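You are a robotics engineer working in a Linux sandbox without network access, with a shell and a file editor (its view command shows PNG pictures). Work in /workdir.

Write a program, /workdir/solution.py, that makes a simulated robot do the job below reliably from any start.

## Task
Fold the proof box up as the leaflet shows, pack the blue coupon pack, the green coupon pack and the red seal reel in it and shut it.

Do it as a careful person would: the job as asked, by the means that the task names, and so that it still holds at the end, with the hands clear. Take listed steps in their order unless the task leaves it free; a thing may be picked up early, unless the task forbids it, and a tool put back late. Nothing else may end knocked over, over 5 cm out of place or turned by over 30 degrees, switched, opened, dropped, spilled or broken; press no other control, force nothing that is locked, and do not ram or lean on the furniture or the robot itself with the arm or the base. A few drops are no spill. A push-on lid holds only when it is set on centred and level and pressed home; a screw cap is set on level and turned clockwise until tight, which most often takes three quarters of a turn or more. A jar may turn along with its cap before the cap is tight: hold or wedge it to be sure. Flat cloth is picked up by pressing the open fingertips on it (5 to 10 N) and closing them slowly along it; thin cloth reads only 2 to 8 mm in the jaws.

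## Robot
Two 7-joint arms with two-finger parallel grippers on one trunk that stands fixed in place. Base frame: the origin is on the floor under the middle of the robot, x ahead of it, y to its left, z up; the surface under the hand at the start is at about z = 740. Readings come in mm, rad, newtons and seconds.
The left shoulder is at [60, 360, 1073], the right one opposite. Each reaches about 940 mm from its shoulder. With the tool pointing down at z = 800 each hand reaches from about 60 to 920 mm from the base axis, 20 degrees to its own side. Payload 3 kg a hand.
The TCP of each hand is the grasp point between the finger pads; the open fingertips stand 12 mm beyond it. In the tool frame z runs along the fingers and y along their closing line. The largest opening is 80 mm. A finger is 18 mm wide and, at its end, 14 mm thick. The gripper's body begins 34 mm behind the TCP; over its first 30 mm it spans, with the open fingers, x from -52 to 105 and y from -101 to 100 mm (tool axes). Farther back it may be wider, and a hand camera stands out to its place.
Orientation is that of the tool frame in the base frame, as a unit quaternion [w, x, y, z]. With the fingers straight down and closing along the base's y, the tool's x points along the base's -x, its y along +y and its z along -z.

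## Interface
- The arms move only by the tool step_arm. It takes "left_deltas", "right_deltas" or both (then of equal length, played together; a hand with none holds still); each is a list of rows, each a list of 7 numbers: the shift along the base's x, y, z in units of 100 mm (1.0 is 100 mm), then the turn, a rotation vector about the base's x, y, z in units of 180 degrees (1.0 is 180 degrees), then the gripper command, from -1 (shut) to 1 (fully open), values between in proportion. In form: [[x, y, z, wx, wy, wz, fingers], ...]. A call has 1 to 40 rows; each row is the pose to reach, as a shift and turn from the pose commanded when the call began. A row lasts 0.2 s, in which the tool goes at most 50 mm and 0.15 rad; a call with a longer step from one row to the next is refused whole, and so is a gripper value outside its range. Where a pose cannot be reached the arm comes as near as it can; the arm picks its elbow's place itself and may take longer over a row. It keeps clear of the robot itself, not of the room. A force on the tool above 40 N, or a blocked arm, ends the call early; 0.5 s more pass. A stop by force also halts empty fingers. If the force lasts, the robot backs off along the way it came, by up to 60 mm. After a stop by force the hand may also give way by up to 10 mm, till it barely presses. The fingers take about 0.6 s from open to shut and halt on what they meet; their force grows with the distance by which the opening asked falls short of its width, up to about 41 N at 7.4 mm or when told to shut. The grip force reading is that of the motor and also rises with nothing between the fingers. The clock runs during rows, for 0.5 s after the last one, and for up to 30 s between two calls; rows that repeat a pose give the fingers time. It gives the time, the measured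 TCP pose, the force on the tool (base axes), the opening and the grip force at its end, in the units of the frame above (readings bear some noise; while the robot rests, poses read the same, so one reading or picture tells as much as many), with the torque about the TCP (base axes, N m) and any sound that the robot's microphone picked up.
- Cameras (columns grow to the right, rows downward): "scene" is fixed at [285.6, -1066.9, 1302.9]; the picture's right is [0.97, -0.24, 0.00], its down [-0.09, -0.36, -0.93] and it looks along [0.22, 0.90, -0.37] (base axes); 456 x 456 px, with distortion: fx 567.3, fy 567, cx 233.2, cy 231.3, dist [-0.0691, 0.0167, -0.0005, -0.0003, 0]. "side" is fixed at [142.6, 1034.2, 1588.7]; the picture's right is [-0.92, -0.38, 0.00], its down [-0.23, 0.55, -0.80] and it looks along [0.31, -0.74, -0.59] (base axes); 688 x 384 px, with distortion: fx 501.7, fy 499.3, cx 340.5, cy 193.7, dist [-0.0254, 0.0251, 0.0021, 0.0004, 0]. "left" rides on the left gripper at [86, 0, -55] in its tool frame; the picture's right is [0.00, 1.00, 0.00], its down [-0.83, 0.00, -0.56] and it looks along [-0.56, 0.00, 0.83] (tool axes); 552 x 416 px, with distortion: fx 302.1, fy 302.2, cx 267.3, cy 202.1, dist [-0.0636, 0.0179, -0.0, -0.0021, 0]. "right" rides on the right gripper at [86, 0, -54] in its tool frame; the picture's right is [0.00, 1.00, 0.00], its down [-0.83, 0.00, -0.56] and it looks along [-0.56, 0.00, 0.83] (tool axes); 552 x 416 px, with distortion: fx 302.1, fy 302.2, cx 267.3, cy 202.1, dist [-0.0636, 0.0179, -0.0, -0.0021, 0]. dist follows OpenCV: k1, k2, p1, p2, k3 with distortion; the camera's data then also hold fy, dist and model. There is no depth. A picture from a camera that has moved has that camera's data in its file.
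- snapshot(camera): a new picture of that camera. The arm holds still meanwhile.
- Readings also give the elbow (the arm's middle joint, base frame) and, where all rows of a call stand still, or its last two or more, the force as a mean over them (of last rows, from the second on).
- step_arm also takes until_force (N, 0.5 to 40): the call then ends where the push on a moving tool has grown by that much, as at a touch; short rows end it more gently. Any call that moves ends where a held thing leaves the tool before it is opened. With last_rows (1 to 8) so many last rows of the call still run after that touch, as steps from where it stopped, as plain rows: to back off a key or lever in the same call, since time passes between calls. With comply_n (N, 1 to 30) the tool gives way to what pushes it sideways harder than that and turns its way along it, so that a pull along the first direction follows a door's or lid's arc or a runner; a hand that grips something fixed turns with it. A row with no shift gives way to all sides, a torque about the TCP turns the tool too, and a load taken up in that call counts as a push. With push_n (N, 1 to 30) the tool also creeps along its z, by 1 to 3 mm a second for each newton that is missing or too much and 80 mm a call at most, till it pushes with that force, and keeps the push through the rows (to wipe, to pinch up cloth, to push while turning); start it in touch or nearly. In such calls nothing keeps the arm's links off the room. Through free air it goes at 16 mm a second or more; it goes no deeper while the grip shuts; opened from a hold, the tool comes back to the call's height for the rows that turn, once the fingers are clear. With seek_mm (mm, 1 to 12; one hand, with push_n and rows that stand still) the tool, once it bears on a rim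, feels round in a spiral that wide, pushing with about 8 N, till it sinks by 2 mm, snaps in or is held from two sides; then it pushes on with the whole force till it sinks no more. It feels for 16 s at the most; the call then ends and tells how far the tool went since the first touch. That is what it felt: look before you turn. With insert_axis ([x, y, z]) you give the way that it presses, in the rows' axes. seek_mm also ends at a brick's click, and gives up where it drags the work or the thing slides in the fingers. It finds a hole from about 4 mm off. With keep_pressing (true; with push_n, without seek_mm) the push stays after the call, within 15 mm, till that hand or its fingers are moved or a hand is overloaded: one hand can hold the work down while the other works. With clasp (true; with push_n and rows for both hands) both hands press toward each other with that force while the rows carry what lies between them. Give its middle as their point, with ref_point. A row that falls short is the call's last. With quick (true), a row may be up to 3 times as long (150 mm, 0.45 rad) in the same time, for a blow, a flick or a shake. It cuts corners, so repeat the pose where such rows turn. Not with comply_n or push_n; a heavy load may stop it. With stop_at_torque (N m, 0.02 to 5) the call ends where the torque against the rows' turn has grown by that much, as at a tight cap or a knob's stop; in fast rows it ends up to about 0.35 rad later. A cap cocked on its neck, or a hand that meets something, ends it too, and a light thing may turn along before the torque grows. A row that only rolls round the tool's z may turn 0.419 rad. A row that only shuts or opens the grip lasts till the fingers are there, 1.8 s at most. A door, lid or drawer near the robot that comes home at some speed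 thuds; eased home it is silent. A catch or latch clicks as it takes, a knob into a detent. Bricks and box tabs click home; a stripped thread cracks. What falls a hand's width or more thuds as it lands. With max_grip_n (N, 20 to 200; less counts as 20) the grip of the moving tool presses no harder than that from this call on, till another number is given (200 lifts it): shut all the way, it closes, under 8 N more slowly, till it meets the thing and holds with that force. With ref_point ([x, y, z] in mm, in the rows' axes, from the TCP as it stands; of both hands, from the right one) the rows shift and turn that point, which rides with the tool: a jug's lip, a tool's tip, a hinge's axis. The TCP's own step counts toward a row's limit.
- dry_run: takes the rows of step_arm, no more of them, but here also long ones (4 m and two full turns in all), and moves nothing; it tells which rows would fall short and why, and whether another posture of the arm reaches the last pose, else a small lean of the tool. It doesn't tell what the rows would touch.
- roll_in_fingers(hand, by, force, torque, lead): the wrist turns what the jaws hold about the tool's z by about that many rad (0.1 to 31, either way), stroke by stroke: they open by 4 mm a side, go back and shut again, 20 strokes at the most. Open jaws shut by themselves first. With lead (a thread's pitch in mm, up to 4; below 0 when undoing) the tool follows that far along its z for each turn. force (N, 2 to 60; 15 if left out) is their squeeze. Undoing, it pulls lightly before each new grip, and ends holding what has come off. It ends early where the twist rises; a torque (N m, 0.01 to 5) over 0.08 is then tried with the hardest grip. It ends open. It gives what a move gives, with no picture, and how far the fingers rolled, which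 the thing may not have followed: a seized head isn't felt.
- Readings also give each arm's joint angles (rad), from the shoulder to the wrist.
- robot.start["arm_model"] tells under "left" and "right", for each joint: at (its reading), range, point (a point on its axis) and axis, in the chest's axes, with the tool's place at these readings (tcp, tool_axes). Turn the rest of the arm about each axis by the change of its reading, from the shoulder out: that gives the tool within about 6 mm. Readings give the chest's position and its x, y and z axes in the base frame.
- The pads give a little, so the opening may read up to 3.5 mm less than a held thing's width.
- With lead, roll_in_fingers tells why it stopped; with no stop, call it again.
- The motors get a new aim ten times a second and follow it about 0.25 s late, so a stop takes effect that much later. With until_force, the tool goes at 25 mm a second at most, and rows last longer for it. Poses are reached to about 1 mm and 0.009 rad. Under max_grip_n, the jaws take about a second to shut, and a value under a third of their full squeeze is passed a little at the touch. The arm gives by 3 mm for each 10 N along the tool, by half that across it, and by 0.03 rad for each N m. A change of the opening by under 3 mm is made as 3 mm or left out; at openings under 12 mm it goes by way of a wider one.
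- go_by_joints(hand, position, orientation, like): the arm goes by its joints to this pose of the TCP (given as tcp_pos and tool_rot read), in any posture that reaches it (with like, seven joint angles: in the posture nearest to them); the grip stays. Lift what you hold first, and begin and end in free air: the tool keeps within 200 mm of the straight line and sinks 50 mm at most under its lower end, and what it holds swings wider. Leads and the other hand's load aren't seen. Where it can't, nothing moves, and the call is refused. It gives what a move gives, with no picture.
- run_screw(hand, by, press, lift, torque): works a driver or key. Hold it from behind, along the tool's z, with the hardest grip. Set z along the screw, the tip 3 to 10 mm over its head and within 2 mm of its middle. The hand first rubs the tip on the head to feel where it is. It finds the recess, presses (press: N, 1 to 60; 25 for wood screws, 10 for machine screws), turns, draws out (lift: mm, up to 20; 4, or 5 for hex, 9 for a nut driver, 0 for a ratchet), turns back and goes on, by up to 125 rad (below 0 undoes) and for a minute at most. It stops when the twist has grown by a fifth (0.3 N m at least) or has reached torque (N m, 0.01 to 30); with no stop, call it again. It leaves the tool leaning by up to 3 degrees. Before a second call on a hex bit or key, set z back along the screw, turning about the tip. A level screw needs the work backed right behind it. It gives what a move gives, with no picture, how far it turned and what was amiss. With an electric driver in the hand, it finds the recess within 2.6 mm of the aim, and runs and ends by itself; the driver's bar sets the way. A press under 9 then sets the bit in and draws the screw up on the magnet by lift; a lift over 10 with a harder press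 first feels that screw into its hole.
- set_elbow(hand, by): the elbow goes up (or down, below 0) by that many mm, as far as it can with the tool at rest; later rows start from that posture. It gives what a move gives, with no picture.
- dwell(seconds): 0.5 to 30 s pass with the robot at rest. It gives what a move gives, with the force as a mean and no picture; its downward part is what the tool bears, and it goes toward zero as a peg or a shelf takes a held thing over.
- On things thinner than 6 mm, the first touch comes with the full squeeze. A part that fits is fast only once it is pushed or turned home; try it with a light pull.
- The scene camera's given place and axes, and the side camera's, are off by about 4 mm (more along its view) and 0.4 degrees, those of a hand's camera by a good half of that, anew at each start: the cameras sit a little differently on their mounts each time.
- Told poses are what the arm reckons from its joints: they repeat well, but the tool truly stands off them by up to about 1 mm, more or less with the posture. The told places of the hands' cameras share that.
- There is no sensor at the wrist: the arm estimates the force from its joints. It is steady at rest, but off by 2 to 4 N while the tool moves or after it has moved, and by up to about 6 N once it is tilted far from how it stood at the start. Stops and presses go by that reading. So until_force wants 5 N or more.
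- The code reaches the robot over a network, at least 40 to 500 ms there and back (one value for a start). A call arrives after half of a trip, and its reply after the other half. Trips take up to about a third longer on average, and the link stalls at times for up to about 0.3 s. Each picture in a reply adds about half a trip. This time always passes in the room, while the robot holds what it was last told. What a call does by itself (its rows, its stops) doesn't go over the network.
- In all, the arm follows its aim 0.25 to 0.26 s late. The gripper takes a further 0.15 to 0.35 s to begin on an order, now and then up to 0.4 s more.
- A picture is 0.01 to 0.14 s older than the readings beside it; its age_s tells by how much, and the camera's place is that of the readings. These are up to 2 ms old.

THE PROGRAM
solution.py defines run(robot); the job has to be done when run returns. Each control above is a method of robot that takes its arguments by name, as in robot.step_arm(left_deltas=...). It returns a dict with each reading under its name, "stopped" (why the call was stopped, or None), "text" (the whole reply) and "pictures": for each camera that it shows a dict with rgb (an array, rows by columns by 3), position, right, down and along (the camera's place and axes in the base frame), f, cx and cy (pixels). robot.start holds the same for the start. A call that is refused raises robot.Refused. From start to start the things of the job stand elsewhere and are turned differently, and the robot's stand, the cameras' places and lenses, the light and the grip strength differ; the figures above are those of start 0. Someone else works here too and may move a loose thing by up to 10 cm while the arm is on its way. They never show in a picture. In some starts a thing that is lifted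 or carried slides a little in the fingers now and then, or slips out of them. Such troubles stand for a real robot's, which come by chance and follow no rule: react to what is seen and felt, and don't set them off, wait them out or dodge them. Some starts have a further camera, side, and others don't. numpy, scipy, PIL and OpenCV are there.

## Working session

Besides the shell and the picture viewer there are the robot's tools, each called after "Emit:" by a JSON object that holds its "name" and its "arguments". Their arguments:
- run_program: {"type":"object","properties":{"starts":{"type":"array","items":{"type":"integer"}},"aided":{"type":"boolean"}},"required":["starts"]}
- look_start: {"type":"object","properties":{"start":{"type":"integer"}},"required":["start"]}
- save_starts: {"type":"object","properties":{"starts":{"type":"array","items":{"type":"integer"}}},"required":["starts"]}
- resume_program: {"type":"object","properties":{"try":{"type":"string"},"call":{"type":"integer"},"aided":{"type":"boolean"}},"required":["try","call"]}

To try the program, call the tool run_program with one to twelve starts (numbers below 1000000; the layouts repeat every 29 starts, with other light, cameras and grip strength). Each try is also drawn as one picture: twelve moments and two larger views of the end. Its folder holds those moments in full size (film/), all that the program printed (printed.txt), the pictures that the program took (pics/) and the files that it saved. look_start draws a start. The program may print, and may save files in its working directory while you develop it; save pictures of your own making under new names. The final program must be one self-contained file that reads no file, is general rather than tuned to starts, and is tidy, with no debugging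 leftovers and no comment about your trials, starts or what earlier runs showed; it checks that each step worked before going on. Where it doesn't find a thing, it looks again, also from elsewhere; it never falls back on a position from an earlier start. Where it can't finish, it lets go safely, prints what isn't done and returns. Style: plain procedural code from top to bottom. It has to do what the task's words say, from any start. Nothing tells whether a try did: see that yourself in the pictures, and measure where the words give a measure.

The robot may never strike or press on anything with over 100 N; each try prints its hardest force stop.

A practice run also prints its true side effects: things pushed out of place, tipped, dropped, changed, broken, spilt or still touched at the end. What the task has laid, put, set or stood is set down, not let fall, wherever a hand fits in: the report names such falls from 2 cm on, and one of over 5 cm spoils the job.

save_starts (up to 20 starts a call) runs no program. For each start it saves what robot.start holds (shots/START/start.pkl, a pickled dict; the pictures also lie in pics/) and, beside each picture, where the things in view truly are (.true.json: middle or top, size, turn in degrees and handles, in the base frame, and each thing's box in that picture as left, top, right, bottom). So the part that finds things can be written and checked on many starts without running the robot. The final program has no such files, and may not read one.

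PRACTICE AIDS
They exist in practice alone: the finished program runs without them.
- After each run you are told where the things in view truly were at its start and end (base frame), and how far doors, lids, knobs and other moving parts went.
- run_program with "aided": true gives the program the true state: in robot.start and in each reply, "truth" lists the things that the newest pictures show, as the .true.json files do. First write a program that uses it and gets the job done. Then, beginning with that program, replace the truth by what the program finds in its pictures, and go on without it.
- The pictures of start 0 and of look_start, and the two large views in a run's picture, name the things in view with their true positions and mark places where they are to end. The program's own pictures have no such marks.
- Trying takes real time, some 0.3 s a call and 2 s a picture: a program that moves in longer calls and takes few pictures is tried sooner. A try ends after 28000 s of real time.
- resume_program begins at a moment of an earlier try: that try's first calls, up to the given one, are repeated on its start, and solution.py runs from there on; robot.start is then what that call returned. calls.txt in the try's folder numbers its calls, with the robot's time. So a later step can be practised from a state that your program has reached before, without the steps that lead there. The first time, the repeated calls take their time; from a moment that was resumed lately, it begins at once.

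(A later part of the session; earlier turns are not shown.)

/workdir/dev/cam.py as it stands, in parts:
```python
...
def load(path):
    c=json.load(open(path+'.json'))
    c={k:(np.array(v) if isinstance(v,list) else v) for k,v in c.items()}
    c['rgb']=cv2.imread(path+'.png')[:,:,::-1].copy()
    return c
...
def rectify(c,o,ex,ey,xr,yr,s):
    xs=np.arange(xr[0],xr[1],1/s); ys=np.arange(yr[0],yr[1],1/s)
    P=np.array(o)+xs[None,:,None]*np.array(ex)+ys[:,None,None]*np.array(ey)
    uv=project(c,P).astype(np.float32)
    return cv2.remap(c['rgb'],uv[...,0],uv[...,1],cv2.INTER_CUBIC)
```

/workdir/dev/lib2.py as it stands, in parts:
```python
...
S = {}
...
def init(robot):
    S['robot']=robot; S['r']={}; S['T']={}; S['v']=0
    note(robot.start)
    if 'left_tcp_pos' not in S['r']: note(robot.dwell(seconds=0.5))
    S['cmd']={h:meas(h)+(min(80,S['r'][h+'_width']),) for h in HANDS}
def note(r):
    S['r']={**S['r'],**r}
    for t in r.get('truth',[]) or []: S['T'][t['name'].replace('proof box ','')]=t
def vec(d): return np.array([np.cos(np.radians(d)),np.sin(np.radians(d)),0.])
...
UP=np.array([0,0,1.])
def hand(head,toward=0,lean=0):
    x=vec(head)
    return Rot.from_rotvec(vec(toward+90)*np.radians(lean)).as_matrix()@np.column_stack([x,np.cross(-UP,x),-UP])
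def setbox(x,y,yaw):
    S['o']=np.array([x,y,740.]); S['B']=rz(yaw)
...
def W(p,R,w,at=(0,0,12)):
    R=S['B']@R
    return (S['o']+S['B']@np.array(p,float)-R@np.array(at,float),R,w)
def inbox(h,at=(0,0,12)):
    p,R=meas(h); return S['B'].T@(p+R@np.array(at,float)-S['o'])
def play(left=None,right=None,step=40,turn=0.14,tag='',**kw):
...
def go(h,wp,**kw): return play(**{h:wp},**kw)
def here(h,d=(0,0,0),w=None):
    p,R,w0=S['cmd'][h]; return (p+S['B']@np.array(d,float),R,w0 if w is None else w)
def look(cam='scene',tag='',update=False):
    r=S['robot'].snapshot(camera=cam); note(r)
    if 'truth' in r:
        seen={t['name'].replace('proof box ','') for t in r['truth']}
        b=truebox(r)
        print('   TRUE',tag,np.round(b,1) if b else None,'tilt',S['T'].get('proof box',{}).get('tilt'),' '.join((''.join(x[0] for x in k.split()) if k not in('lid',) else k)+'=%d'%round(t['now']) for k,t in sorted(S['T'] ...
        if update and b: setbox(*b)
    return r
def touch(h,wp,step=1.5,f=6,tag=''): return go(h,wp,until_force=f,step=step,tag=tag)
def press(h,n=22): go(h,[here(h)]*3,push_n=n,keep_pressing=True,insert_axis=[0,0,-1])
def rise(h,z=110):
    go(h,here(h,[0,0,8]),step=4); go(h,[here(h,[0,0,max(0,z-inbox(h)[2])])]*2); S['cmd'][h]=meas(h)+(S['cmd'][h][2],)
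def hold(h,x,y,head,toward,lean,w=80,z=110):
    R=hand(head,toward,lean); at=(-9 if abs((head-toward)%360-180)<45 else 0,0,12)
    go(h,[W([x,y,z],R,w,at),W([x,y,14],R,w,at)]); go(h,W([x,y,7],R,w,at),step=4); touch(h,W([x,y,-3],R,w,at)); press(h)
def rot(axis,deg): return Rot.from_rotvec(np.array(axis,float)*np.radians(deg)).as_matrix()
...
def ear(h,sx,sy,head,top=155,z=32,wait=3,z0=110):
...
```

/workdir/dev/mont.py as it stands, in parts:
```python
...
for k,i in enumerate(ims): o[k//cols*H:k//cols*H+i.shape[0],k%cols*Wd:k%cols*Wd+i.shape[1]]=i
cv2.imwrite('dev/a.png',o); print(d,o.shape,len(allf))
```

Emit:
{"name": "run_program", "arguments": {"starts": [22], "aided": true}}

```text
start 22: the program ran to its end; ended at 24 s after 12 calls; force stops 1, the hardest at 40 N; side effects: proof box is still touched; picture: runs/034_start22/film.png
truly, at the start (base frame, mm): proof box middle [510.0, -61.0, 741.0], turned 1.0 degrees; blue coupon pack middle [430.0, 335.0, 750.0], turned 130.0 degrees; proof box inside top [510.0, -59.0, 743.0], turned 1.0 degrees; green coupon pack middle [722.0, 280.0, 750.0], turned 160.0 degrees; red seal reel middle [462.0, -420.0, 751.0], turned 150.0 degrees; leaflet middle [796.0, -174.0, 873.0], turned -97.0 degrees; proof box right front ear middle [627.0, -172.0, 741.0], turned to -0.0 degrees (shut 90.0, open 0.0); proof box inner wall middle [512.0, -226.0, 741.0], turned to 0.0 degrees (shut 90.0, open 0.0); proof box wall top middle [512.0, -199.0, 741.0], turned to -0.0 degrees (shut 90.0, open 0.0); proof box front wall middle [511.0, -172.0, 741.0], turned to -0.0 degrees (shut 90.0, open 0.0); proof box lid flap middle [506.0, 256.0, 741.0], turned to 0.0 degrees (shut 90.0, open 0.0); proof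 box lid middle [507.0, 155.0, 741.0], turned to 0.0 degrees (shut 90.0, open 0.0); proof box right side middle [626.0, -60.0, 741.0], turned to 0.0 degrees (shut 90.0, open 0.0); proof box left lid wing middle [402.0, 157.0, 741.0], turned to 0.0 degrees (shut 90.0, open 0.0); proof box left front ear middle [396.0, -175.0, 741.0], turned to -0.0 degrees (shut 90.0, open 0.0); proof box right lid wing middle [613.0, 160.0, 741.0], turned to 0.0 degrees (shut 90.0, open 0.0)
truly, at the end (base frame, mm): proof box middle [518.0, -59.0, 741.0], turned 1.0 degrees; blue coupon pack middle [430.0, 335.0, 750.0], turned 130.0 degrees; proof box inside top [518.0, -58.0, 743.0], turned 1.0 degrees; green coupon pack middle [722.0, 280.0, 750.0], turned 160.0 degrees; red seal reel middle [462.0, -420.0, 751.0], turned 150.0 degrees; proof box left side middle [402.0, -61.0, 743.0], turned to 3.5 degrees (shut 90.0, open 0.0); proof box left back ear middle [401.0, 50.0, 743.0], turned to 0.1 degrees (shut 90.0, open 0.0); proof box left front ear middle [404.0, -173.0, 743.0], turned to 0.0 degrees (shut 90.0, open 0.0); proof box back wall middle [517.0, 51.0, 742.0], turned to 0.0 degrees (shut 90.0, open 0.0); proof box front wall middle [519.0, -170.0, 742.0], turned to 0.1 degrees (shut 90.0, open 0.0); proof box wall top middle [519.0, -197.0, 742.0], turned to -0.0 degrees (shut 90.0, open 0.0); proof box inner wall middle [520.0, -224.0, 742.0], turned to -0.0 degrees (shut 90.0, open 0.0); proof box lid flap middle [515.0, 258.0, 742.0], turned to -0.0 degrees (shut 90.0, open 0.0); proof box left lid wing middle [410.0, 159.0, 742.0], turned to 0.2 degrees (shut 90.0, open 0.0); proof box right side middle [634.0, -58.0, 742.0], turned to 0.1 degrees (shut 90.0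, open 0.0); proof box lid middle [516.0, 157.0, 742.0], turned to -0.0 degrees (shut 90.0, open 0.0)
truly, parts that move: proof box right front ear turns from 90 (shut) to 0 (open) degrees: -0 at the start, -0 to -0 on the way, -0 at the end; proof box inner wall turns from 90 (shut) to 0 (open) degrees: 0 at the start, 0 to 0 on the way, -0 at the end; proof box wall top turns from 90 (shut) to 0 (open) degrees: -0 at the start, -0 to -0 on the way, -0 at the end; proof box front wall turns from 90 (shut) to 0 (open) degrees: -0 at the start, -0 to 0.2 on the way, 0.1 at the end; proof box lid flap turns from 90 (shut) to 0 (open) degrees: 0 at the start, 0 to 0 on the way, -0 at the end; proof box lid turns from 90 (shut) to 0 (open) degrees: 0 at the start, -0.1 to 0 on the way, -0 at the end; proof box right side turns from 90 (shut) to 0 (open) degrees: 0 at the start, 0 to 0.1 on the way, 0.1 at the end; proof box left lid wing turns from 90 (shut) to 0 (open) degrees: 0 at the start, 0 to 0.2 on the way, 0.2 at the end
[10] pressed r tip [-103.5    0.7    1.8] err [-0.3  0.7  9. ] rot 1.5 F [-6.8 -4.1 22.5] w 75.5 
[18] squeezed r tip [-103.4    1.5    1.9] err [-1.2  1.6  9.1] rot 1.5 F [-6.4 -0.8 21.1] w 68.8 
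   grip 17.4 z 3.3 torque [-0.06, -0.69, 0.1]
[20] a11 p4 w73 r tip [-102.8    1.6    4.5] err [-1.1  1.6  7.9] rot 1.8 F [-7.5  0.4 18.2] w 68.5 
   grip 15.3
   TRUE held [511.4 -59.7   0.5] tilt 0 ls=6
[22] a23 p10 w72 r tip [-101.5    1.6    9. ] err [-1.1  1.6  7. ] rot 1.8 F [-6.9 -0.1 17.7] w 66.9 
   grip 15.3
   TRUE held [512.2 -59.7   0.6] tilt 0 ls=16
[24] a34 p17 w69 r tip [-100.1    2.3   13.2] err [-2.8  2.3  6.2] rot 5.1 F [0.2 2.9 2.3] w 71.0 stopped in row 5 (right hand): the force on the tool passed its limit at 40 N (the reading
   TRUE  [517.9 -59.3   0.6] tilt 0 ls=4
```

```bash
cd /workdir
cat > dev/lib4.py <<'E'
def crack(h,holder,H,out,Lp,head,top=55,z0=110,w=60,side=1,curl=0,force=10):
    n=vec(out); t=vec(out+90)*side; H=np.array([*H,0.]); R0=hand(head,out,0.5); half=w/2+14
    fx=-9 if vec(head)@n>0 else 9; fy=half*np.sign(R0[:,1]@t); A=(fx,fy,12); B=(fx,-fy,12)
    skew=np.degrees(5/(2*half)); pre=force/1.8
    def P(r,z,yaw=skew,drop=0,at=A):
        R=rot(n*side,np.degrees(np.arcsin(drop/(2*half))))@rot(UP*side,yaw)@R0
        return W(H+n*r+UP*z+t*(half if at is A else -half),R,w,at)
    go(h,[P(Lp+7,z0),P(Lp+7,12)]); go(h,P(Lp+7,4,drop=-1),step=4)
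    touch(h,P(Lp+7,-5,drop=-1)); z=inbox(h,A)[2]+0.4
    go(h,P(Lp+6,z,drop=-1)); f0=np.array(S['r'][h+'_force'])
    def F(): return (S['r'][h+'_force']-f0)@S['B']@n
    press(holder)
    r=Lp-3; fs=[]
    for k in range(4):
        go(h,P(r,z,drop=-1),step=2); fs.append(F())
        if F()>force-1.5 or k==3: break
        r-=min(3.5,(force-F())/1.8)
    e=r+pre
    def reach(dz): return e-Lp+np.sqrt((Lp-pre)**2-dz*dz)
    for dz in (2,4.5,8,12):
        go(h,P(reach(dz),z+dz,drop=dz-3),step=2); fs.append(F())
    r=reach(12)
    go(h,[P(r,z+12,skew/2,9),P(r,z+12,0,9)]); fs.append(F())
    go(h,[P(r,z+3,-skew/2,9,B),P(r+1,z+3,-skew,9,B)]); fs.append(F())
    print('crack z %.1f e %.1f'%(z,e-Lp),np.round(fs))
    way=[]
    for a in np.linspace(np.degrees(12/Lp),top,9)[1:]:
        rr=Lp-2-curl*a/top; way.append(P(e-Lp+rr*np.cos(np.radians(a))-1.5,z+rr*np.sin(np.radians(a))-10,-skew,9,B))
    go(h,way,step=8)
    go(h,here(h,n*(Lp*(1-np.cos(np.radians(top)))+12)+UP*5),step=10)
def push(h,H,out,Lp,head,top,lean=8,wait=6,z0=110):
    n=vec(out); H=np.array([*H,0]); d=hand(head).T@-n; at=(9*d[0],14*d[1],12)
    def P(u,z,l=lean): return W(H+n*u+UP*z,hand(head,out,l),0,at)
    go(h,[P(Lp+10,z0),P(Lp+10,20)]); go(h,P(Lp+8,4),step=8)
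    way=[P(Lp*np.cos(a)+1.5*np.sin(a),max(4,Lp*np.sin(a)-10)) for a in np.radians(np.arange(15,91,12.5))]
    r=Lp-9
    for a in np.radians(np.linspace(100,top,9)):
        way.append(P(r*np.cos(a)+1.5*np.sin(a),1.5+r*np.sin(a)-1.5*np.cos(a),lean/2))
    go(h,way,step=8,tag='push')
    if wait: note(S['robot'].dwell(seconds=wait))
    if S.get('peek'): look(h,'held')
    go(h,way[-2:4:-1]+[P(Lp*.6,Lp*.8)],step=12); go(h,here(h,n*10+UP*30))
def roll(h,X=0,head=180,z0=110):
    def P(yin,z,w,lean=0):
        R=hand(head,270,lean); return W([X,yin,z],R,w,(0,w/2*np.sign(R[1,1]),12))
    go(h,[P(-220,z0,0,15),P(-220,25,0,15)]); go(h,P(-215,10,0,15),step=8)
    way=[]
    for a in range(10,91,8):
        c,s=np.cos(np.radians(a)),np.sin(np.radians(a))
        way.append(P(-86.5-100*c-1.5*s-14,max(10,100*s-13),0,15*min(1,(90-a)/30)))
    go(h,way,tag='up')
    if S.get('peek'): look(h,'up')
    def K(a,r):
        c,s=np.cos(np.radians(a)),np.sin(np.radians(a)); t=np.radians(a/2)
        return -86.5+6.8*np.sin(t)+r*s-1.5*c,49.5+6.8*np.cos(t)+r*c+1.5*s
    way=[P(K(a,32+a/8)[0]-14,K(a,32+a/8)[1],0) for a in range(10,91,10)]
    go(h,way,tag='over')
    if S.get('peek'): look(h,'over')
    y,z=K(90,31)
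    go(h,[P(y,z,w) for w in (15,30,45,56,56,56,56)])
    way=[]
    for a,g,r in ((100,16,32),(110,12,33),(120,8,34),(130,5,35),(140,3,37),(148,2,39),(154,2,41),(158,2,42)):
        y,z=K(a,r); way.append(P(y,z,y+88+g))
    k=0
    for i in range(8):
        r=go(h,way[k:],until_force=16,step=4,tag='down')
        if S.get('peek'): look(h,'down')
        if not r['stopped']: break
        z=inbox(h)[2]; k=max(0,int(np.sum([p[0][2]-752>z for p in way]))-1)
        go(h,here(h,UP*3))
def latch(h,X=0,head=180):
    def Q(y,z,w): return W([X,y,z],hand(head),w)
    y0=inbox(h)[1]; w0=S['cmd'][h][2]
    go(h,[Q(y0+(-83-y0)*t,10,w0*(1-t)+6*t) for t in (.25,.5,.75,1)]+[Q(-83,10,0)]*2,tag='pinch')
    look(h,'pinch')
    touch(h,Q(-83,2,0),f=25,tag='palm'); look(h,'palm')
E
cat > dev/e2.py <<'E'
def run(robot):
    init(robot); setbox(510,-61,0.75); S['peek']=0
    L,F='left','right'
    play(left=W([0,150,150],hand(220),80),right=W([-150,0,130],hand(180),60))
    hold(L,0,35,270,90,40)
    crack(F,L,(-91.5,0),180,48,180,side=-1); look(F,update=True)
    go(F,[here(F,UP*80),W([-120,-130,120],hand(180),60),W([150,-130,120],hand(180),60)])
    crack(F,L,(91.5,0),0,48,180); look(F,update=True)
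    go(F,here(F,UP*80)); rise(L)
    hold(L,0,180,270,90,40); S['peek']=1
    push(F,(91.5,45),0,48,180,154,wait=10); look(F,update=True); rise(F)
    push(F,(-91.5,45),180,48,180,154,wait=30); look(F,update=True); rise(F); S['peek']=0
    rise(L); hold(L,0,205,270,90,40)
    go(F,W([-60,0,130],hand(270),0)); look(F,update=True)
    for sx,sy in ((-1,1),(1,1),(1,-1),(-1,-1)):
        ear(F,sx,sy,270,top=152 if sy>0 else 143); rise(F)
    look(F,update=True)
    rise(L); go(F,W([0,-230,130],hand(270),0)); go(L,W([0,100,130],hand(180),0)); hold(L,0,30,180,90,8,w=0)
    look(L,update=True)
    crack(F,L,(0,-86.5),270,103.8,270,top=60,curl=4,w=80,force=8); look(F); rise(F); rise(L)
    go(L,W([0,215,120],hand(220),80)); hold(L,0,215,270,90,40); look(L,update=True); S['peek']=1
    roll(F); latch(F)
    go(F,[here(F,w=30)]*3); look(F); rise(F); look(F)
E
cat dev/lib2.py dev/lib4.py dev/e2.py > solution.py
```

```text
(no output)
```

Emit:
{"name": "run_program", "arguments": {"starts": [22], "aided": true}}

```text
start 22: the program ran to its end; ended at 285 s after 160 calls; force stops 0; side effects: proof box lid is still touched; picture: runs/035_start22/film.png
truly, at the start (base frame, mm): proof box middle [510.0, -61.0, 741.0], turned 1.0 degrees; blue coupon pack middle [430.0, 335.0, 750.0], turned 130.0 degrees; proof box inside top [510.0, -59.0, 743.0], turned 1.0 degrees; green coupon pack middle [722.0, 280.0, 750.0], turned 160.0 degrees; red seal reel middle [462.0, -420.0, 751.0], turned 150.0 degrees; leaflet middle [796.0, -174.0, 873.0], turned -97.0 degrees; proof box right front ear middle [627.0, -172.0, 741.0], turned to -0.0 degrees (shut 90.0, open 0.0); proof box inner wall middle [512.0, -226.0, 741.0], turned to 0.0 degrees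 (shut 90.0, open 0.0); proof box wall top middle [512.0, -199.0, 741.0], turned to -0.0 degrees (shut 90.0, open 0.0); proof box front wall middle [511.0, -172.0, 741.0], turned to -0.0 degrees (shut 90.0, open 0.0); proof box lid flap middle [506.0, 256.0, 741.0], turned to 0.0 degrees (shut 90.0, open 0.0); proof box lid middle [507.0, 155.0, 741.0], turned to 0.0 degrees (shut 90.0, open 0.0); proof box right side middle [626.0, -60.0, 741.0], turned to 0.0 degrees (shut 90.0, open 0.0); proof box left lid wing middle [402.0, 157.0, 741.0], turned to 0.0 degrees (shut 90.0, open 0.0); proof box left front ear middle [396.0, -175.0, 741.0], turned to -0.0 degrees (shut 90.0, open 0.0); proof box right lid wing middle [613.0, 160.0, 741.0], turned to 0.0 degrees (shut 90.0, open 0.0)
truly, at the end (base frame, mm): proof box middle [514.0, -60.0, 742.0], turned 1.0 degrees; blue coupon pack middle [430.0, 335.0, 750.0], turned 130.0 degrees; proof box inside top [514.0, -59.0, 743.0], turned 1.0 degrees; green coupon pack middle [722.0, 280.0, 750.0], turned 160.0 degrees; red seal reel middle [462.0, -420.0, 751.0], turned 150.0 degrees; proof box lid middle [510.0, 156.0, 741.0], turned to 0.1 degrees (shut 90.0, open 0.0); proof box wall top middle [515.0, -144.0, 790.0], turned to 74.7 degrees (shut 90.0, open 0.0); proof box inner wall middle [515.0, -140.0, 768.0], turned to 104.1 degrees (shut 90.0, open 0.0); proof box front wall middle [515.0, -147.0, 766.0], turned to 89.6 degrees (shut 90.0, open 0.0); proof box lid flap middle [508.0, 257.0, 741.0], turned to 0.1 degrees (shut 90.0, open 0.0); proof box back wall middle [512.0, 50.0, 741.0], turned to -0.1 degrees (shut 90.0, open 0.0); proof box right lid wing middle [616.0, 161.0, 742.0], turned to 0.2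 degrees (shut 90.0, open 0.0); proof box left lid wing middle [404.0, 157.0, 742.0], turned to 0.2 degrees (shut 90.0, open 0.0); proof box left front ear middle [453.0, -145.0, 766.0], turned to 89.6 degrees (shut 90.0, open 0.0); proof box right front ear middle [578.0, -143.0, 766.0], turned to 89.6 degrees (shut 90.0, open 0.0); proof box right back ear middle [578.0, 25.0, 766.0], turned to 87.4 degrees (shut 90.0, open 0.0)
truly, parts that move: proof box right front ear turns from 90 (shut) to 0 (open) degrees: -0 at the start, -20.4 to 143 on the way, 89.6 at the end; proof box inner wall turns from 90 (shut) to 0 (open) degrees: 0 at the start, 0 to 108.4 on the way, 104.1 at the end; proof box wall top turns from 90 (shut) to 0 (open) degrees: -0 at the start, -0 to 97.4 on the way, 74.7 at the end; proof box front wall turns from 90 (shut) to 0 (open) degrees: -0 at the start, -0 to 91.5 on the way, 89.6 at the end; proof box lid flap turns from 90 (shut) to 0 (open) degrees: 0 at the start, 0 to 0.1 on the way, 0.1 at the end; proof box lid turns from 90 (shut) to 0 (open) degrees: 0 at the start, -0.1 to 0.2 on the way, 0.1 at the end; proof box right side turns from 90 (shut) to 0 (open) degrees: 0 at the start, 0 to 145.1 on the way, 85.9 at the end; proof box left lid wing turns from 90 (shut) to 0 (open) degrees: 0 at the start, 0 to 0.2 on the way, 0.2 at the end
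crack z 0.7 e -0.4 [ 7.  8. 10.  9.  9. 11. 11. 10.  7.]
   TRUE  [514.2 -60.7   1.3] tilt 0 ls=18
crack z 1.0 e -0.9 [ 3.  9.  8.  7.  7.  7. 10.  4.]
   TRUE  [510.2 -61.6   0.5] tilt 0 ls=18 rs=19
[68] push r tip [71.2 44.5 27.2] err [ 5.  -0.5  7.9] rot 0.6 F [ 7.8 -0.8 11.4] w 0.0 
   TRUE held [509.2 -61.6   0.4] tilt 0 ls=18 rbe=-21 rfe=-20 rs=145
   TRUE  [509.2 -61.6   0.4] tilt 0 ls=18 rbe=-8 rfe=-8 rs=86
[95] push r tip [-69.3  45.8  25.6] err [-3.2  0.7  6.3] rot 0.2 F [-12.3  -2.7  15.3] w 0.0 
   TRUE held [512.6 -60.9   1. ] tilt 0 lbe=-28 lfe=-27 ls=147 rbe=-8 rs=86
   TRUE  [512.6 -60.9   1. ] tilt 0 lbe=-13 lfe=-13 ls=88 rbe=-8 rs=86
   TRUE  [512.6 -60.9   1.1] tilt 0 lbe=-13 lfe=-13 ls=88 rbe=-8 rs=86
[150] ear r tip [-82.9  59.1  32.3] err [-0.2  0.   0.3] rot 0.1 F [-0.8  2.9 -0.6] w 19.9 
[168] ear r tip [83.2 58.7 32.1] err [ 0.6 -0.5  0.1] rot 0.2 F [ 1.2  2.4 -0.8] w 20.6 
[186] ear r tip [ 80.6 -62.6  31.3] err [ 0.4 -0.  -0.7] rot 0.3 F [ 2.   0.8 -2.8] w 25.8 
[204] ear r tip [-80.1 -62.6  32.5] err [ 0.2 -0.1  0.5] rot 0.3 F [-0.4  1.5 -1.3] w 25.9 
   TRUE  [513.4 -60.9   1. ] tilt 0 lbe=88 lfe=81 ls=88 rbe=88
   TRUE  [513.6 -61.4   1. ] tilt 0 lbe=88 lfe=81 ls=88 rbe=88 rfe=81 rs=86
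crack z 0.8 e -0.0 [ 5.  8.  9.  8.  7.  9. 10.  5.]
   TRUE  [514.4 -61.2   1.1] tilt 0 fw=12 lbe=88 lfe=81 ls=87 rbe=88 rfe=81 rs=86 wt=12
   TRUE  [513.3 -60.6   1. ] tilt 0 fw=12 lbe=88 lfe=81 rbe=87 wt=12
[267] up r tip [   0.1 -102.4   88.2] err [ 0.1 -0.4  1.2] rot 0.2 F [-0.9 -0.3  5.5] w 0.0 
   TRUE up [513.3 -60.6   1. ] tilt 0 fw=73 iw=9 lfe=87 rbe=87 rfe=86 wt=28
[270] over r tip [  0.  -54.   56.6] err [ 0.  -1.5  0.8] rot 0.2 F [ 0.  -3.9  3.9] w 0.0 
   TRUE over [513.6 -60.6   1.1] tilt 0 fw=92 iw=30 lfe=102 ls=84 rfe=100 wt=56
[275] down r tip [  0. -75.  14.] err [-0.1  1.3  1.6] rot 0.5 F [0.  2.7 3. ] w 27.4 
   TRUE down [513.6 -60.6   1.1] tilt 0 fw=89 iw=56 lfe=90 ls=90 rfe=90 wt=97
[278] pinch r tip [  0.3 -83.4  12.5] err [ 0.3 -0.4  2.5] rot 0.0 F [ 0.6 -1.3  8.3] w 8.8 
   TRUE pinch [513.9 -60.4   1.2] tilt 0 fw=90 iw=108 lfe=90 ls=90 rfe=90 wt=72
[280] palm r tip [  0.3 -83.4  12.4] err [ 0.3 -0.4 10.4] rot 0.2 F [ 0.9 -0.2  5.2] w 8.8 TOUCH
   TRUE palm [514.  -60.4   1. ] tilt 0 fw=90 iw=108 lfe=90 ls=90 rfe=90 wt=72
   TRUE  [513.7 -60.5   0.9] tilt 0 fw=90 iw=105 lfe=90 ls=90 rfe=90 wt=74
   TRUE  [513.8 -60.4   0.9] tilt 0 fw=90 iw=104 lfe=90 rbe=87 rfe=90 wt=75
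```

```bash
cd /workdir; head -n 24 $(ls -d runs/* | tail -1)/printed.txt | cut -c1-160
```

```text
crack z 0.7 e -0.4 [ 7.  8. 10.  9.  9. 11. 11. 10.  7.]
   TRUE  [514.2 -60.7   1.3] tilt 0 ls=18
crack z 1.0 e -0.9 [ 3.  9.  8.  7.  7.  7. 10.  4.]
   TRUE  [510.2 -61.6   0.5] tilt 0 ls=18 rs=19
[68] push r tip [71.2 44.5 27.2] err [ 5.  -0.5  7.9] rot 0.6 F [ 7.8 -0.8 11.4] w 0.0 
   TRUE held [509.2 -61.6   0.4] tilt 0 ls=18 rbe=-21 rfe=-20 rs=145
   TRUE  [509.2 -61.6   0.4] tilt 0 ls=18 rbe=-8 rfe=-8 rs=86
[95] push r tip [-69.3  45.8  25.6] err [-3.2  0.7  6.3] rot 0.2 F [-12.3  -2.7  15.3] w 0.0 
   TRUE held [512.6 -60.9   1. ] tilt 0 lbe=-28 lfe=-27 ls=147 rbe=-8 rs=86
   TRUE  [512.6 -60.9   1. ] tilt 0 lbe=-13 lfe=-13 ls=88 rbe=-8 rs=86
   TRUE  [512.6 -60.9   1.1] tilt 0 lbe=-13 lfe=-13 ls=88 rbe=-8 rs=86
[150] ear r tip [-82.9  59.1  32.3] err [-0.2  0.   0.3] rot 0.1 F [-0.8  2.9 -0.6] w 19.9 
[168] ear r tip [83.2 58.7 32.1] err [ 0.6 -0.5  0.1] rot 0.2 F [ 1.2  2.4 -0.8] w 20.6 
[186] ear r tip [ 80.6 -62.6  31.3] err [ 0.4 -0.  -0.7] rot 0.3 F [ 2.   0.8 -2.8] w 25.8 
[204] ear r tip [-80.1 -62.6  32.5] err [ 0.2 -0.1  0.5] rot 0.3 F [-0.4  1.5 -1.3] w 25.9 
   TRUE  [513.4 -60.9   1. ] tilt 0 lbe=88 lfe=81 ls=88 rbe=88
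   TRUE  [513.6 -61.4   1. ] tilt 0 lbe=88 lfe=81 ls=88 rbe=88 rfe=81 rs=86
crack z 0.8 e -0.0 [ 5.  8.  9.  8.  7.  9. 10.  5.]
   TRUE  [514.4 -61.2   1.1] tilt 0 fw=12 lbe=88 lfe=81 ls=87 rbe=88 rfe=81 rs=86 wt=12
   TRUE  [513.3 -60.6   1. ] tilt 0 fw=12 lbe=88 lfe=81 rbe=87 wt=12
[267] up r tip [   0.1 -102.4   88.2] err [ 0.1 -0.4  1.2] rot 0.2 F [-0.9 -0.3  5.5] w 0.0 
   TRUE up [513.3 -60.6   1. ] tilt 0 fw=73 iw=9 lfe=87 rbe=87 rfe=86 wt=28
[270] over r tip [  0.  -54.   56.6] err [ 0.  -1.5  0.8] rot 0.2 F [ 0.  -3.9  3.9] w 0.0 
   TRUE over [513.6 -60.6   1.1] tilt 0 fw=92 iw=30 lfe=102 ls=84 rfe=100 wt=56
```

```bash
cd /workdir
cp dev/e2.py dev/e2_front.py
cat > dev/e3.py <<'E'
def run(robot):
    init(robot); setbox(513.8,-60.4,0.9); S['peek']=0
    L,F='left','right'
    R=hand(180)
    go(F,[W([0,-82,110],R,0)]*4+[W([0,-82,60],R,0)]); touch(F,W([0,-82,38],R,0),f=28,step=2,tag='top'); look(F,'top'); rise(F); look(F,update=True)
    rise(L)
    go(F,W([-140,150,130],R,60))
    hold(L,28,288,270,90,40)
    crack(F,L,(-87,225),180,40,180,side=-1); look(F,update=True); rise(F); rise(L)
    go(F,[W([-140,60,130],R,60),W([140,60,130],R,60)])
    hold(L,-28,288,270,90,40)
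    crack(F,L,(87,225),0,40,180); look(F,update=True); rise(F); rise(L)
    hold(L,0,322,270,90,40); S['peek']=1
    push(F,(87,200),0,40,180,160); look(F,update=True); rise(F)
    go(F,[W([100,150,120],R,0),W([-100,150,120],R,0)])
    push(F,(-87,200),180,40,180,160); look(F,update=True); rise(F); rise(L)
    go(L,W([35,380,130],hand(270),60)); go(F,W([-25,150,130],hand(270),40))
    hold(F,-25,165,270,270,15,w=40); look(F,update=True)
    crack(L,F,(10,297.7),90,38.8,270); look(L,update=True)
    push(L,(35,297.7),90,38.8,270,176,lean=30); look(L,update=True); rise(L); rise(F); look('scene')
E
cat dev/lib2.py dev/lib4.py dev/e3.py > solution.py
```

```text
(no output)
```

Emit:
{"name": "resume_program", "arguments": {"try": "runs/035_start22", "call": 160, "aided": true}}

```text
start 22: the program ran to its end; ended at 337 s after 41 calls; force stops 0; side effects: proof box lid is still touched; picture: runs/036_start22/film.png
truly, at the start (base frame, mm): proof box middle [510.0, -61.0, 741.0], turned 1.0 degrees; blue coupon pack middle [430.0, 335.0, 750.0], turned 130.0 degrees; proof box inside top [510.0, -59.0, 743.0], turned 1.0 degrees; green coupon pack middle [722.0, 280.0, 750.0], turned 160.0 degrees; red seal reel middle [462.0, -420.0, 751.0], turned 150.0 degrees; leaflet middle [796.0, -174.0, 873.0], turned -97.0 degrees; proof box right front ear middle [627.0, -172.0, 741.0], turned to -0.0 degrees (shut 90.0, open 0.0); proof box inner wall middle [512.0, -226.0, 741.0], turned to 0.0 degrees (shut 90.0, open 0.0); proof box wall top middle [512.0, -199.0, 741.0], turned to -0.0 degrees (shut 90.0, open 0.0); proof box front wall middle [511.0, -172.0, 741.0], turned to -0.0 degrees (shut 90.0, open 0.0); proof box lid flap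 middle [506.0, 256.0, 741.0], turned to 0.0 degrees (shut 90.0, open 0.0); proof box lid middle [507.0, 155.0, 741.0], turned to 0.0 degrees (shut 90.0, open 0.0); proof box right side middle [626.0, -60.0, 741.0], turned to 0.0 degrees (shut 90.0, open 0.0); proof box left lid wing middle [402.0, 157.0, 741.0], turned to 0.0 degrees (shut 90.0, open 0.0); proof box left front ear middle [396.0, -175.0, 741.0], turned to -0.0 degrees (shut 90.0, open 0.0); proof box right lid wing middle [613.0, 160.0, 741.0], turned to 0.0 degrees (shut 90.0, open 0.0)
truly, at the end (base frame, mm): proof box middle [518.0, -60.0, 742.0], turned 2.0 degrees; blue coupon pack middle [430.0, 335.0, 750.0], turned 130.0 degrees; proof box inside top [518.0, -58.0, 743.0], turned 2.0 degrees; green coupon pack middle [722.0, 280.0, 750.0], turned 160.0 degrees; red seal reel middle [462.0, -420.0, 751.0], turned 150.0 degrees; proof box lid flap middle [509.0, 257.0, 742.0], turned to 1.4 degrees (shut 90.0, open 0.0); proof box right lid wing middle [617.0, 162.0, 742.0], turned to 0.2 degrees (shut 90.0, open 0.0); proof box lid middle [512.0, 156.0, 741.0], turned to -0.0 degrees (shut 90.0, open 0.0); proof box left lid wing middle [407.0, 156.0, 746.0], turned to 14.5 degrees (shut 90.0, open 0.0); proof box right back ear middle [580.0, 26.0, 766.0], turned to 87.4 degrees (shut 90.0, open 0.0); proof box back wall middle [515.0, 51.0, 742.0], turned to -0.0 degrees (shut 90.0, open 0.0); proof box left back ear middle [451.0, 22.0, 766.0], turned to 87.8 degrees (shut 90.0, open 0.0); proof box right side middle [610.0, -57.0, 766.0], turned to 89.2 degrees (shut 90.0, open 0.0); proof box left side middle [426.0, -63.0, 766.0], turned to 89.6 degrees (shut 90.0, open 0.0); proof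 box right front ear middle [583.0, -142.0, 766.0], turned to 89.6 degrees (shut 90.0, open 0.0); proof box inner wall middle [520.0, -140.0, 766.0], turned to 89.1 degrees (shut 90.0, open 0.0)
truly, parts that move: proof box right front ear turns from 90 (shut) to 0 (open) degrees: -0 at the start, -20.4 to 143 on the way, 89.6 at the end; proof box inner wall turns from 90 (shut) to 0 (open) degrees: 0 at the start, 0 to 108.4 on the way, 89.1 at the end; proof box wall top turns from 90 (shut) to 0 (open) degrees: -0 at the start, -0 to 97.4 on the way, 90 at the end; proof box front wall turns from 90 (shut) to 0 (open) degrees: -0 at the start, -0 to 91.5 on the way, 89.4 at the end; proof box lid flap turns from 90 (shut) to 0 (open) degrees: 0 at the start, 0 to 1.8 on the way, 1.4 at the end; proof box lid turns from 90 (shut) to 0 (open) degrees: 0 at the start, -0.4 to 0.2 on the way, -0 at the end; proof box right side turns from 90 (shut) to 0 (open) degrees: 0 at the start, 0 to 145.1 on the way, 89.2 at the end; proof box left lid wing turns from 90 (shut) to 0 (open) degrees: 0 at the start, 0 to 38.2 on the way, 14.5 at the end
[290] top r tip [  0.8 -81.8  51.5] err [ 0.8  0.2 13.5] rot 0.2 F [1.1 2.1 1.1] w 0.0 TOUCH heard: click, click
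   TRUE top [513.7 -60.4   0.9] tilt 0 fw=89 iw=89 lfe=90 rfe=90 rs=89 wt=90
   TRUE  [514.1 -60.4   1. ] tilt 0 fw=89 iw=89 lfe=90 rbe=87 rfe=90 wt=90
crack z 1.0 e -0.2 [7. 8. 9. 9. 8. 6. 9. 9. 6.]
   TRUE  [524.1 -60.4   2.1] tilt 0 iw=89 lbe=88 lfe=90 llw=14 ls=90 lf=2 rbe=87 rs=89
[337]  r tip [143.3 224.7  22.9] err [-2.2 -0.9 11. ] rot 0.1 F [ 0.6  1.4 -0.1] w 59.5  right hand out of reach, approached as far as the arm can: row 8 (row 8: the arm is stretched; short by 11.0 mm and 0.0 rad)
   TRUE  [518.4 -60.2   1.8] tilt 0 iw=89 lbe=88 llw=14 ls=90 lf=1 rbe=87 rfe=90 rs=89
```

```bash
cd /workdir
cat dev/cam.py; cat dev/lay.py; ls shots/3/pics shots/27/pics
```

```text
import numpy as np,cv2,json
def load(path):
    c=json.load(open(path+'.json'))
    c={k:(np.array(v) if isinstance(v,list) else v) for k,v in c.items()}
    c['rgb']=cv2.imread(path+'.png')[:,:,::-1].copy()
    return c
def project(c,P):
    P=np.asarray(P,float); d=P-c['position']
    z=d@c['along']; x=d@c['right']/z; y=d@c['down']/z
    k1,k2,p1,p2,k3=c['dist']; r2=x*x+y*y; g=1+k1*r2+k2*r2*r2+k3*r2**3
    xd=x*g+2*p1*x*y+p2*(r2+2*x*x); yd=y*g+p1*(r2+2*y*y)+2*p2*x*y
    return np.stack([c['f']*xd+c['cx'],c['fy']*yd+c['cy']],-1)
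def rectify(c,o,ex,ey,xr,yr,s):
    xs=np.arange(xr[0],xr[1],1/s); ys=np.arange(yr[0],yr[1],1/s)
    P=np.array(o)+xs[None,:,None]*np.array(ex)+ys[:,None,None]*np.array(ey)
    uv=project(c,P).astype(np.float32)
    return cv2.remap(c['rgb'],uv[...,0],uv[...,1],cv2.INTER_CUBIC)
import json,glob,numpy as np,pickle
def truth(s):
    T={}
    for f in glob.glob(f'shots/{s}/pics/*.true.json'):
        for t in json.load(open(f))['things']: T[t['name']]=t
    return T
if __name__=='__main__':
  for s in range(29):
    T=truth(s)
    b=T['proof box']; a=np.radians(b['yaw']); c=np.array(b['centre'][:2])
    R=np.array([[np.cos(a),-np.sin(a)],[np.sin(a),np.cos(a)]])
    f=lambda p:(R.T@(np.array(p[:2])-c)).round().astype(int).tolist()
    o=[s,c.astype(int).tolist(),int(b['yaw'])]
    for n in ('leaflet','blue coupon pack','green coupon pack','red seal reel'):
        o.append(n[0]+str(f(T[n]['centre'])+([int((T[n]['yaw']-b['yaw']+(90 if n=='leaflet' else 0)+90)%180-90)] if n[0]!='r' else [])) if n in T else '-')
    print(*o,[n for n in T if not n.startswith(('proof','leaflet','blue c','green c','red s'))])
shots/27/pics:
000_left.json
000_left.png
000_left.true.json
000_right.json
000_right.png
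000_right.true.json
000_scene.json
000_scene.png
000_scene.true.json
000_side.json
000_side.png
000_side.true.json

shots/3/pics:
000_left.json
000_left.png
000_left.true.json
000_right.json
000_right.png
000_right.true.json
000_scene.json
000_scene.png
000_scene.true.json
000_side.json
000_side.png
000_side.true.json
```

```bash
cd /workdir; cat > dev/top.py <<'E'
import sys; sys.path.insert(0,'dev')
from cam import *; from lay import truth
import os
ims=[]
ss=[int(a) for a in sys.argv[1:]] or range(29)
for s in ss:
    c=load(f'shots/{s}/pics/000_scene')
    im=rectify(c,(1100,750,740),(0,-1,0),(-1,0,0),(0,1500),(0,1000),0.24).copy()
    for x in (300,400,500): cv2.line(im,(0,int((1100-x)*.24)),(14,int((1100-x)*.24)),(255,255,0),1); cv2.line(im,(346,int((1100-x)*.24)),(360,int((1100-x)*.24)),(255,255,0),1)
    cv2.putText(im,str(s),(3,16),0,0.55,(255,0,0),2); ims.append(im)
while len(ims)%5: ims.append(ims[0]*0)
cv2.imwrite('dev/a.png',np.vstack([np.hstack(ims[i:i+5]) for i in range(0,len(ims),5)])[:,:,::-1])
E
python3 dev/top.py
```

```text
(no output)
```

View /workdir/dev/a.png

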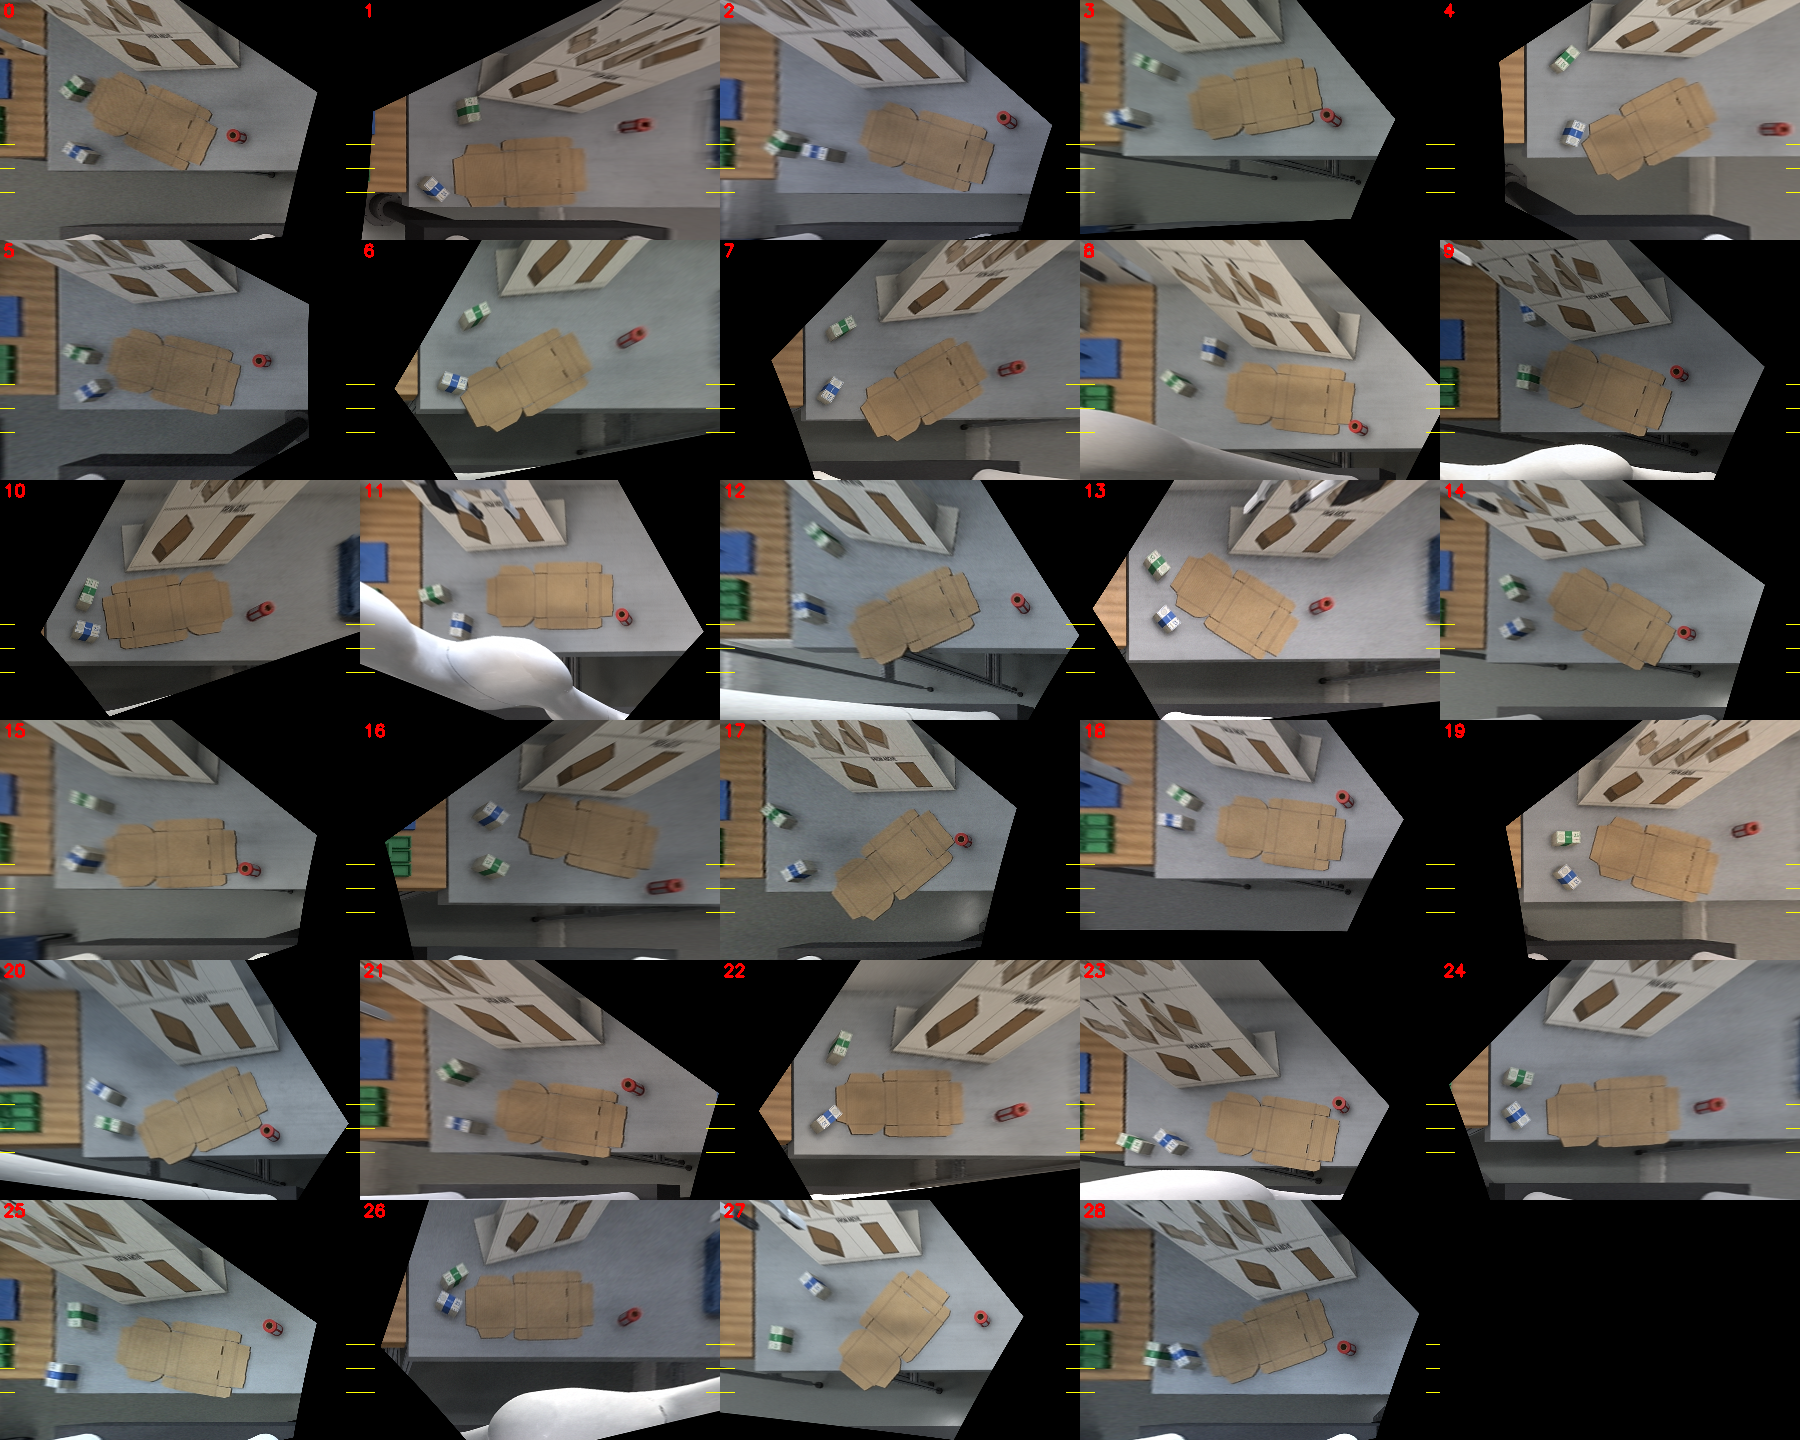

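```bash
cd /workdir
python3 - <<'E'
s=open('dev/lib4.py').read()
old=s[s.index("    way=[]\n    for a in np.linspace(np.degrees(12/Lp),top,9)"):s.index("    go(h,way,step=8)\n    go(h,here(h,n*(Lp*(1")]
new='''    way=[]; a0=np.degrees(12/Lp)
    for a in np.linspace(a0,top,9)[1:]:
        k=min(1,(a-a0)/25); rr=Lp-4*(1-k)-curl*a/top
        way.append(P(e-Lp+rr*np.cos(np.radians(a)),z+Lp*np.sin(np.radians(a))-9+2*k,-skew,9,B))
'''
s=s.replace(old,new).replace("    go(h,way,step=8)\n    go(h,here(h,n*(Lp*(1","    go(h,way,step=8,tag='arc')\n    if S.get('peek'): look(h,'held')\n    go(h,here(h,n*(Lp*(1")
s+='''def drag(h,y,head,pose,depth=4):
    R=hand(head); go(h,[W([0,y,110],R,80),W([0,y,14],R,80)]); go(h,W([0,y,7],R,80),step=4); touch(h,W([0,y,-3],R,80)); z=inbox(h)[2]-depth
    go(h,W([0,y,z],R,80),step=2,tag='pressed')
    a=np.array([*S['o'][:2],np.degrees(np.arctan2(S['B'][1,0],S['B'][0,0]))]); way=[]
    for t in np.linspace(0,1,7)[1:]:
        setbox(*(a+(np.array(pose)-a)*t)); way.append(W([0,y,z],R,80))
    go(h,way[:3],step=8,turn=0.05,tag='half'); go(h,way[3:],step=8,turn=0.05,tag='dragged'); rise(h)
'''
open('dev/lib4.py','w').write(s)
E
grep -n "snapshot" runs/036_start22/calls.txt | sed -n '18,26p' | cut -c1-100
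cat > dev/e3.py <<'E'
def run(robot):
    init(robot); setbox(514,-60.4,1.0); S['peek']=1
    L,F='left','right'
    R=hand(180)
    rise(L); go(F,W([-100,-150,150],R,60))
    drag(L,215,270,(480,-170,0)); look(L,update=True)
    go(F,W([-140,150,130],R,60))
    hold(L,28,288,270,90,40)
    crack(F,L,(-87,225),180,40,180,side=-1); look(F,update=True); rise(F); rise(L)
    go(F,[W([-140,60,130],R,60),W([140,60,130],R,60)])
    hold(L,-28,288,270,90,40)
    crack(F,L,(87,225),0,40,180); look(F,update=True); rise(F); rise(L)
    hold(L,0,322,270,90,40)
    push(F,(87,200),0,40,180,160); look(F,update=True); rise(F)
    go(F,[W([100,150,120],R,0),W([-100,150,120],R,0)])
    push(F,(-87,200),180,40,180,160); look(F,update=True); rise(F); rise(L)
    go(L,W([35,380,130],hand(270),60)); go(F,W([-25,150,130],hand(270),40))
    hold(F,-25,165,270,270,15,w=40); look(F,update=True)
    crack(L,F,(10,297.7),90,38.8,270); look(L,update=True)
    push(L,(35,297.7),90,38.8,270,176,lean=30); look(L,update=True); rise(L); rise(F); look('scene')
E
cat dev/lib2.py dev/lib4.py dev/e3.py > solution.py; sed -n '160,170p' runs/036_start22/calls.txt | cut -c1-100
```

```text
160:160 284.9 s snapshot
163:163 289.7 s snapshot
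166:166 292.0 s snapshot
190:190 320.8 s snapshot
201:201 336.9 s snapshot
160 284.9 s snapshot
161 286.7 s step_arm
162 289.6 s step_arm
163 289.7 s snapshot
164 290.7 s step_arm
165 291.9 s step_arm
166 292.0 s snapshot
167 293.1 s step_arm
168 294.5 s step_arm
169 296.5 s step_arm
170 298.3 s step_arm
```

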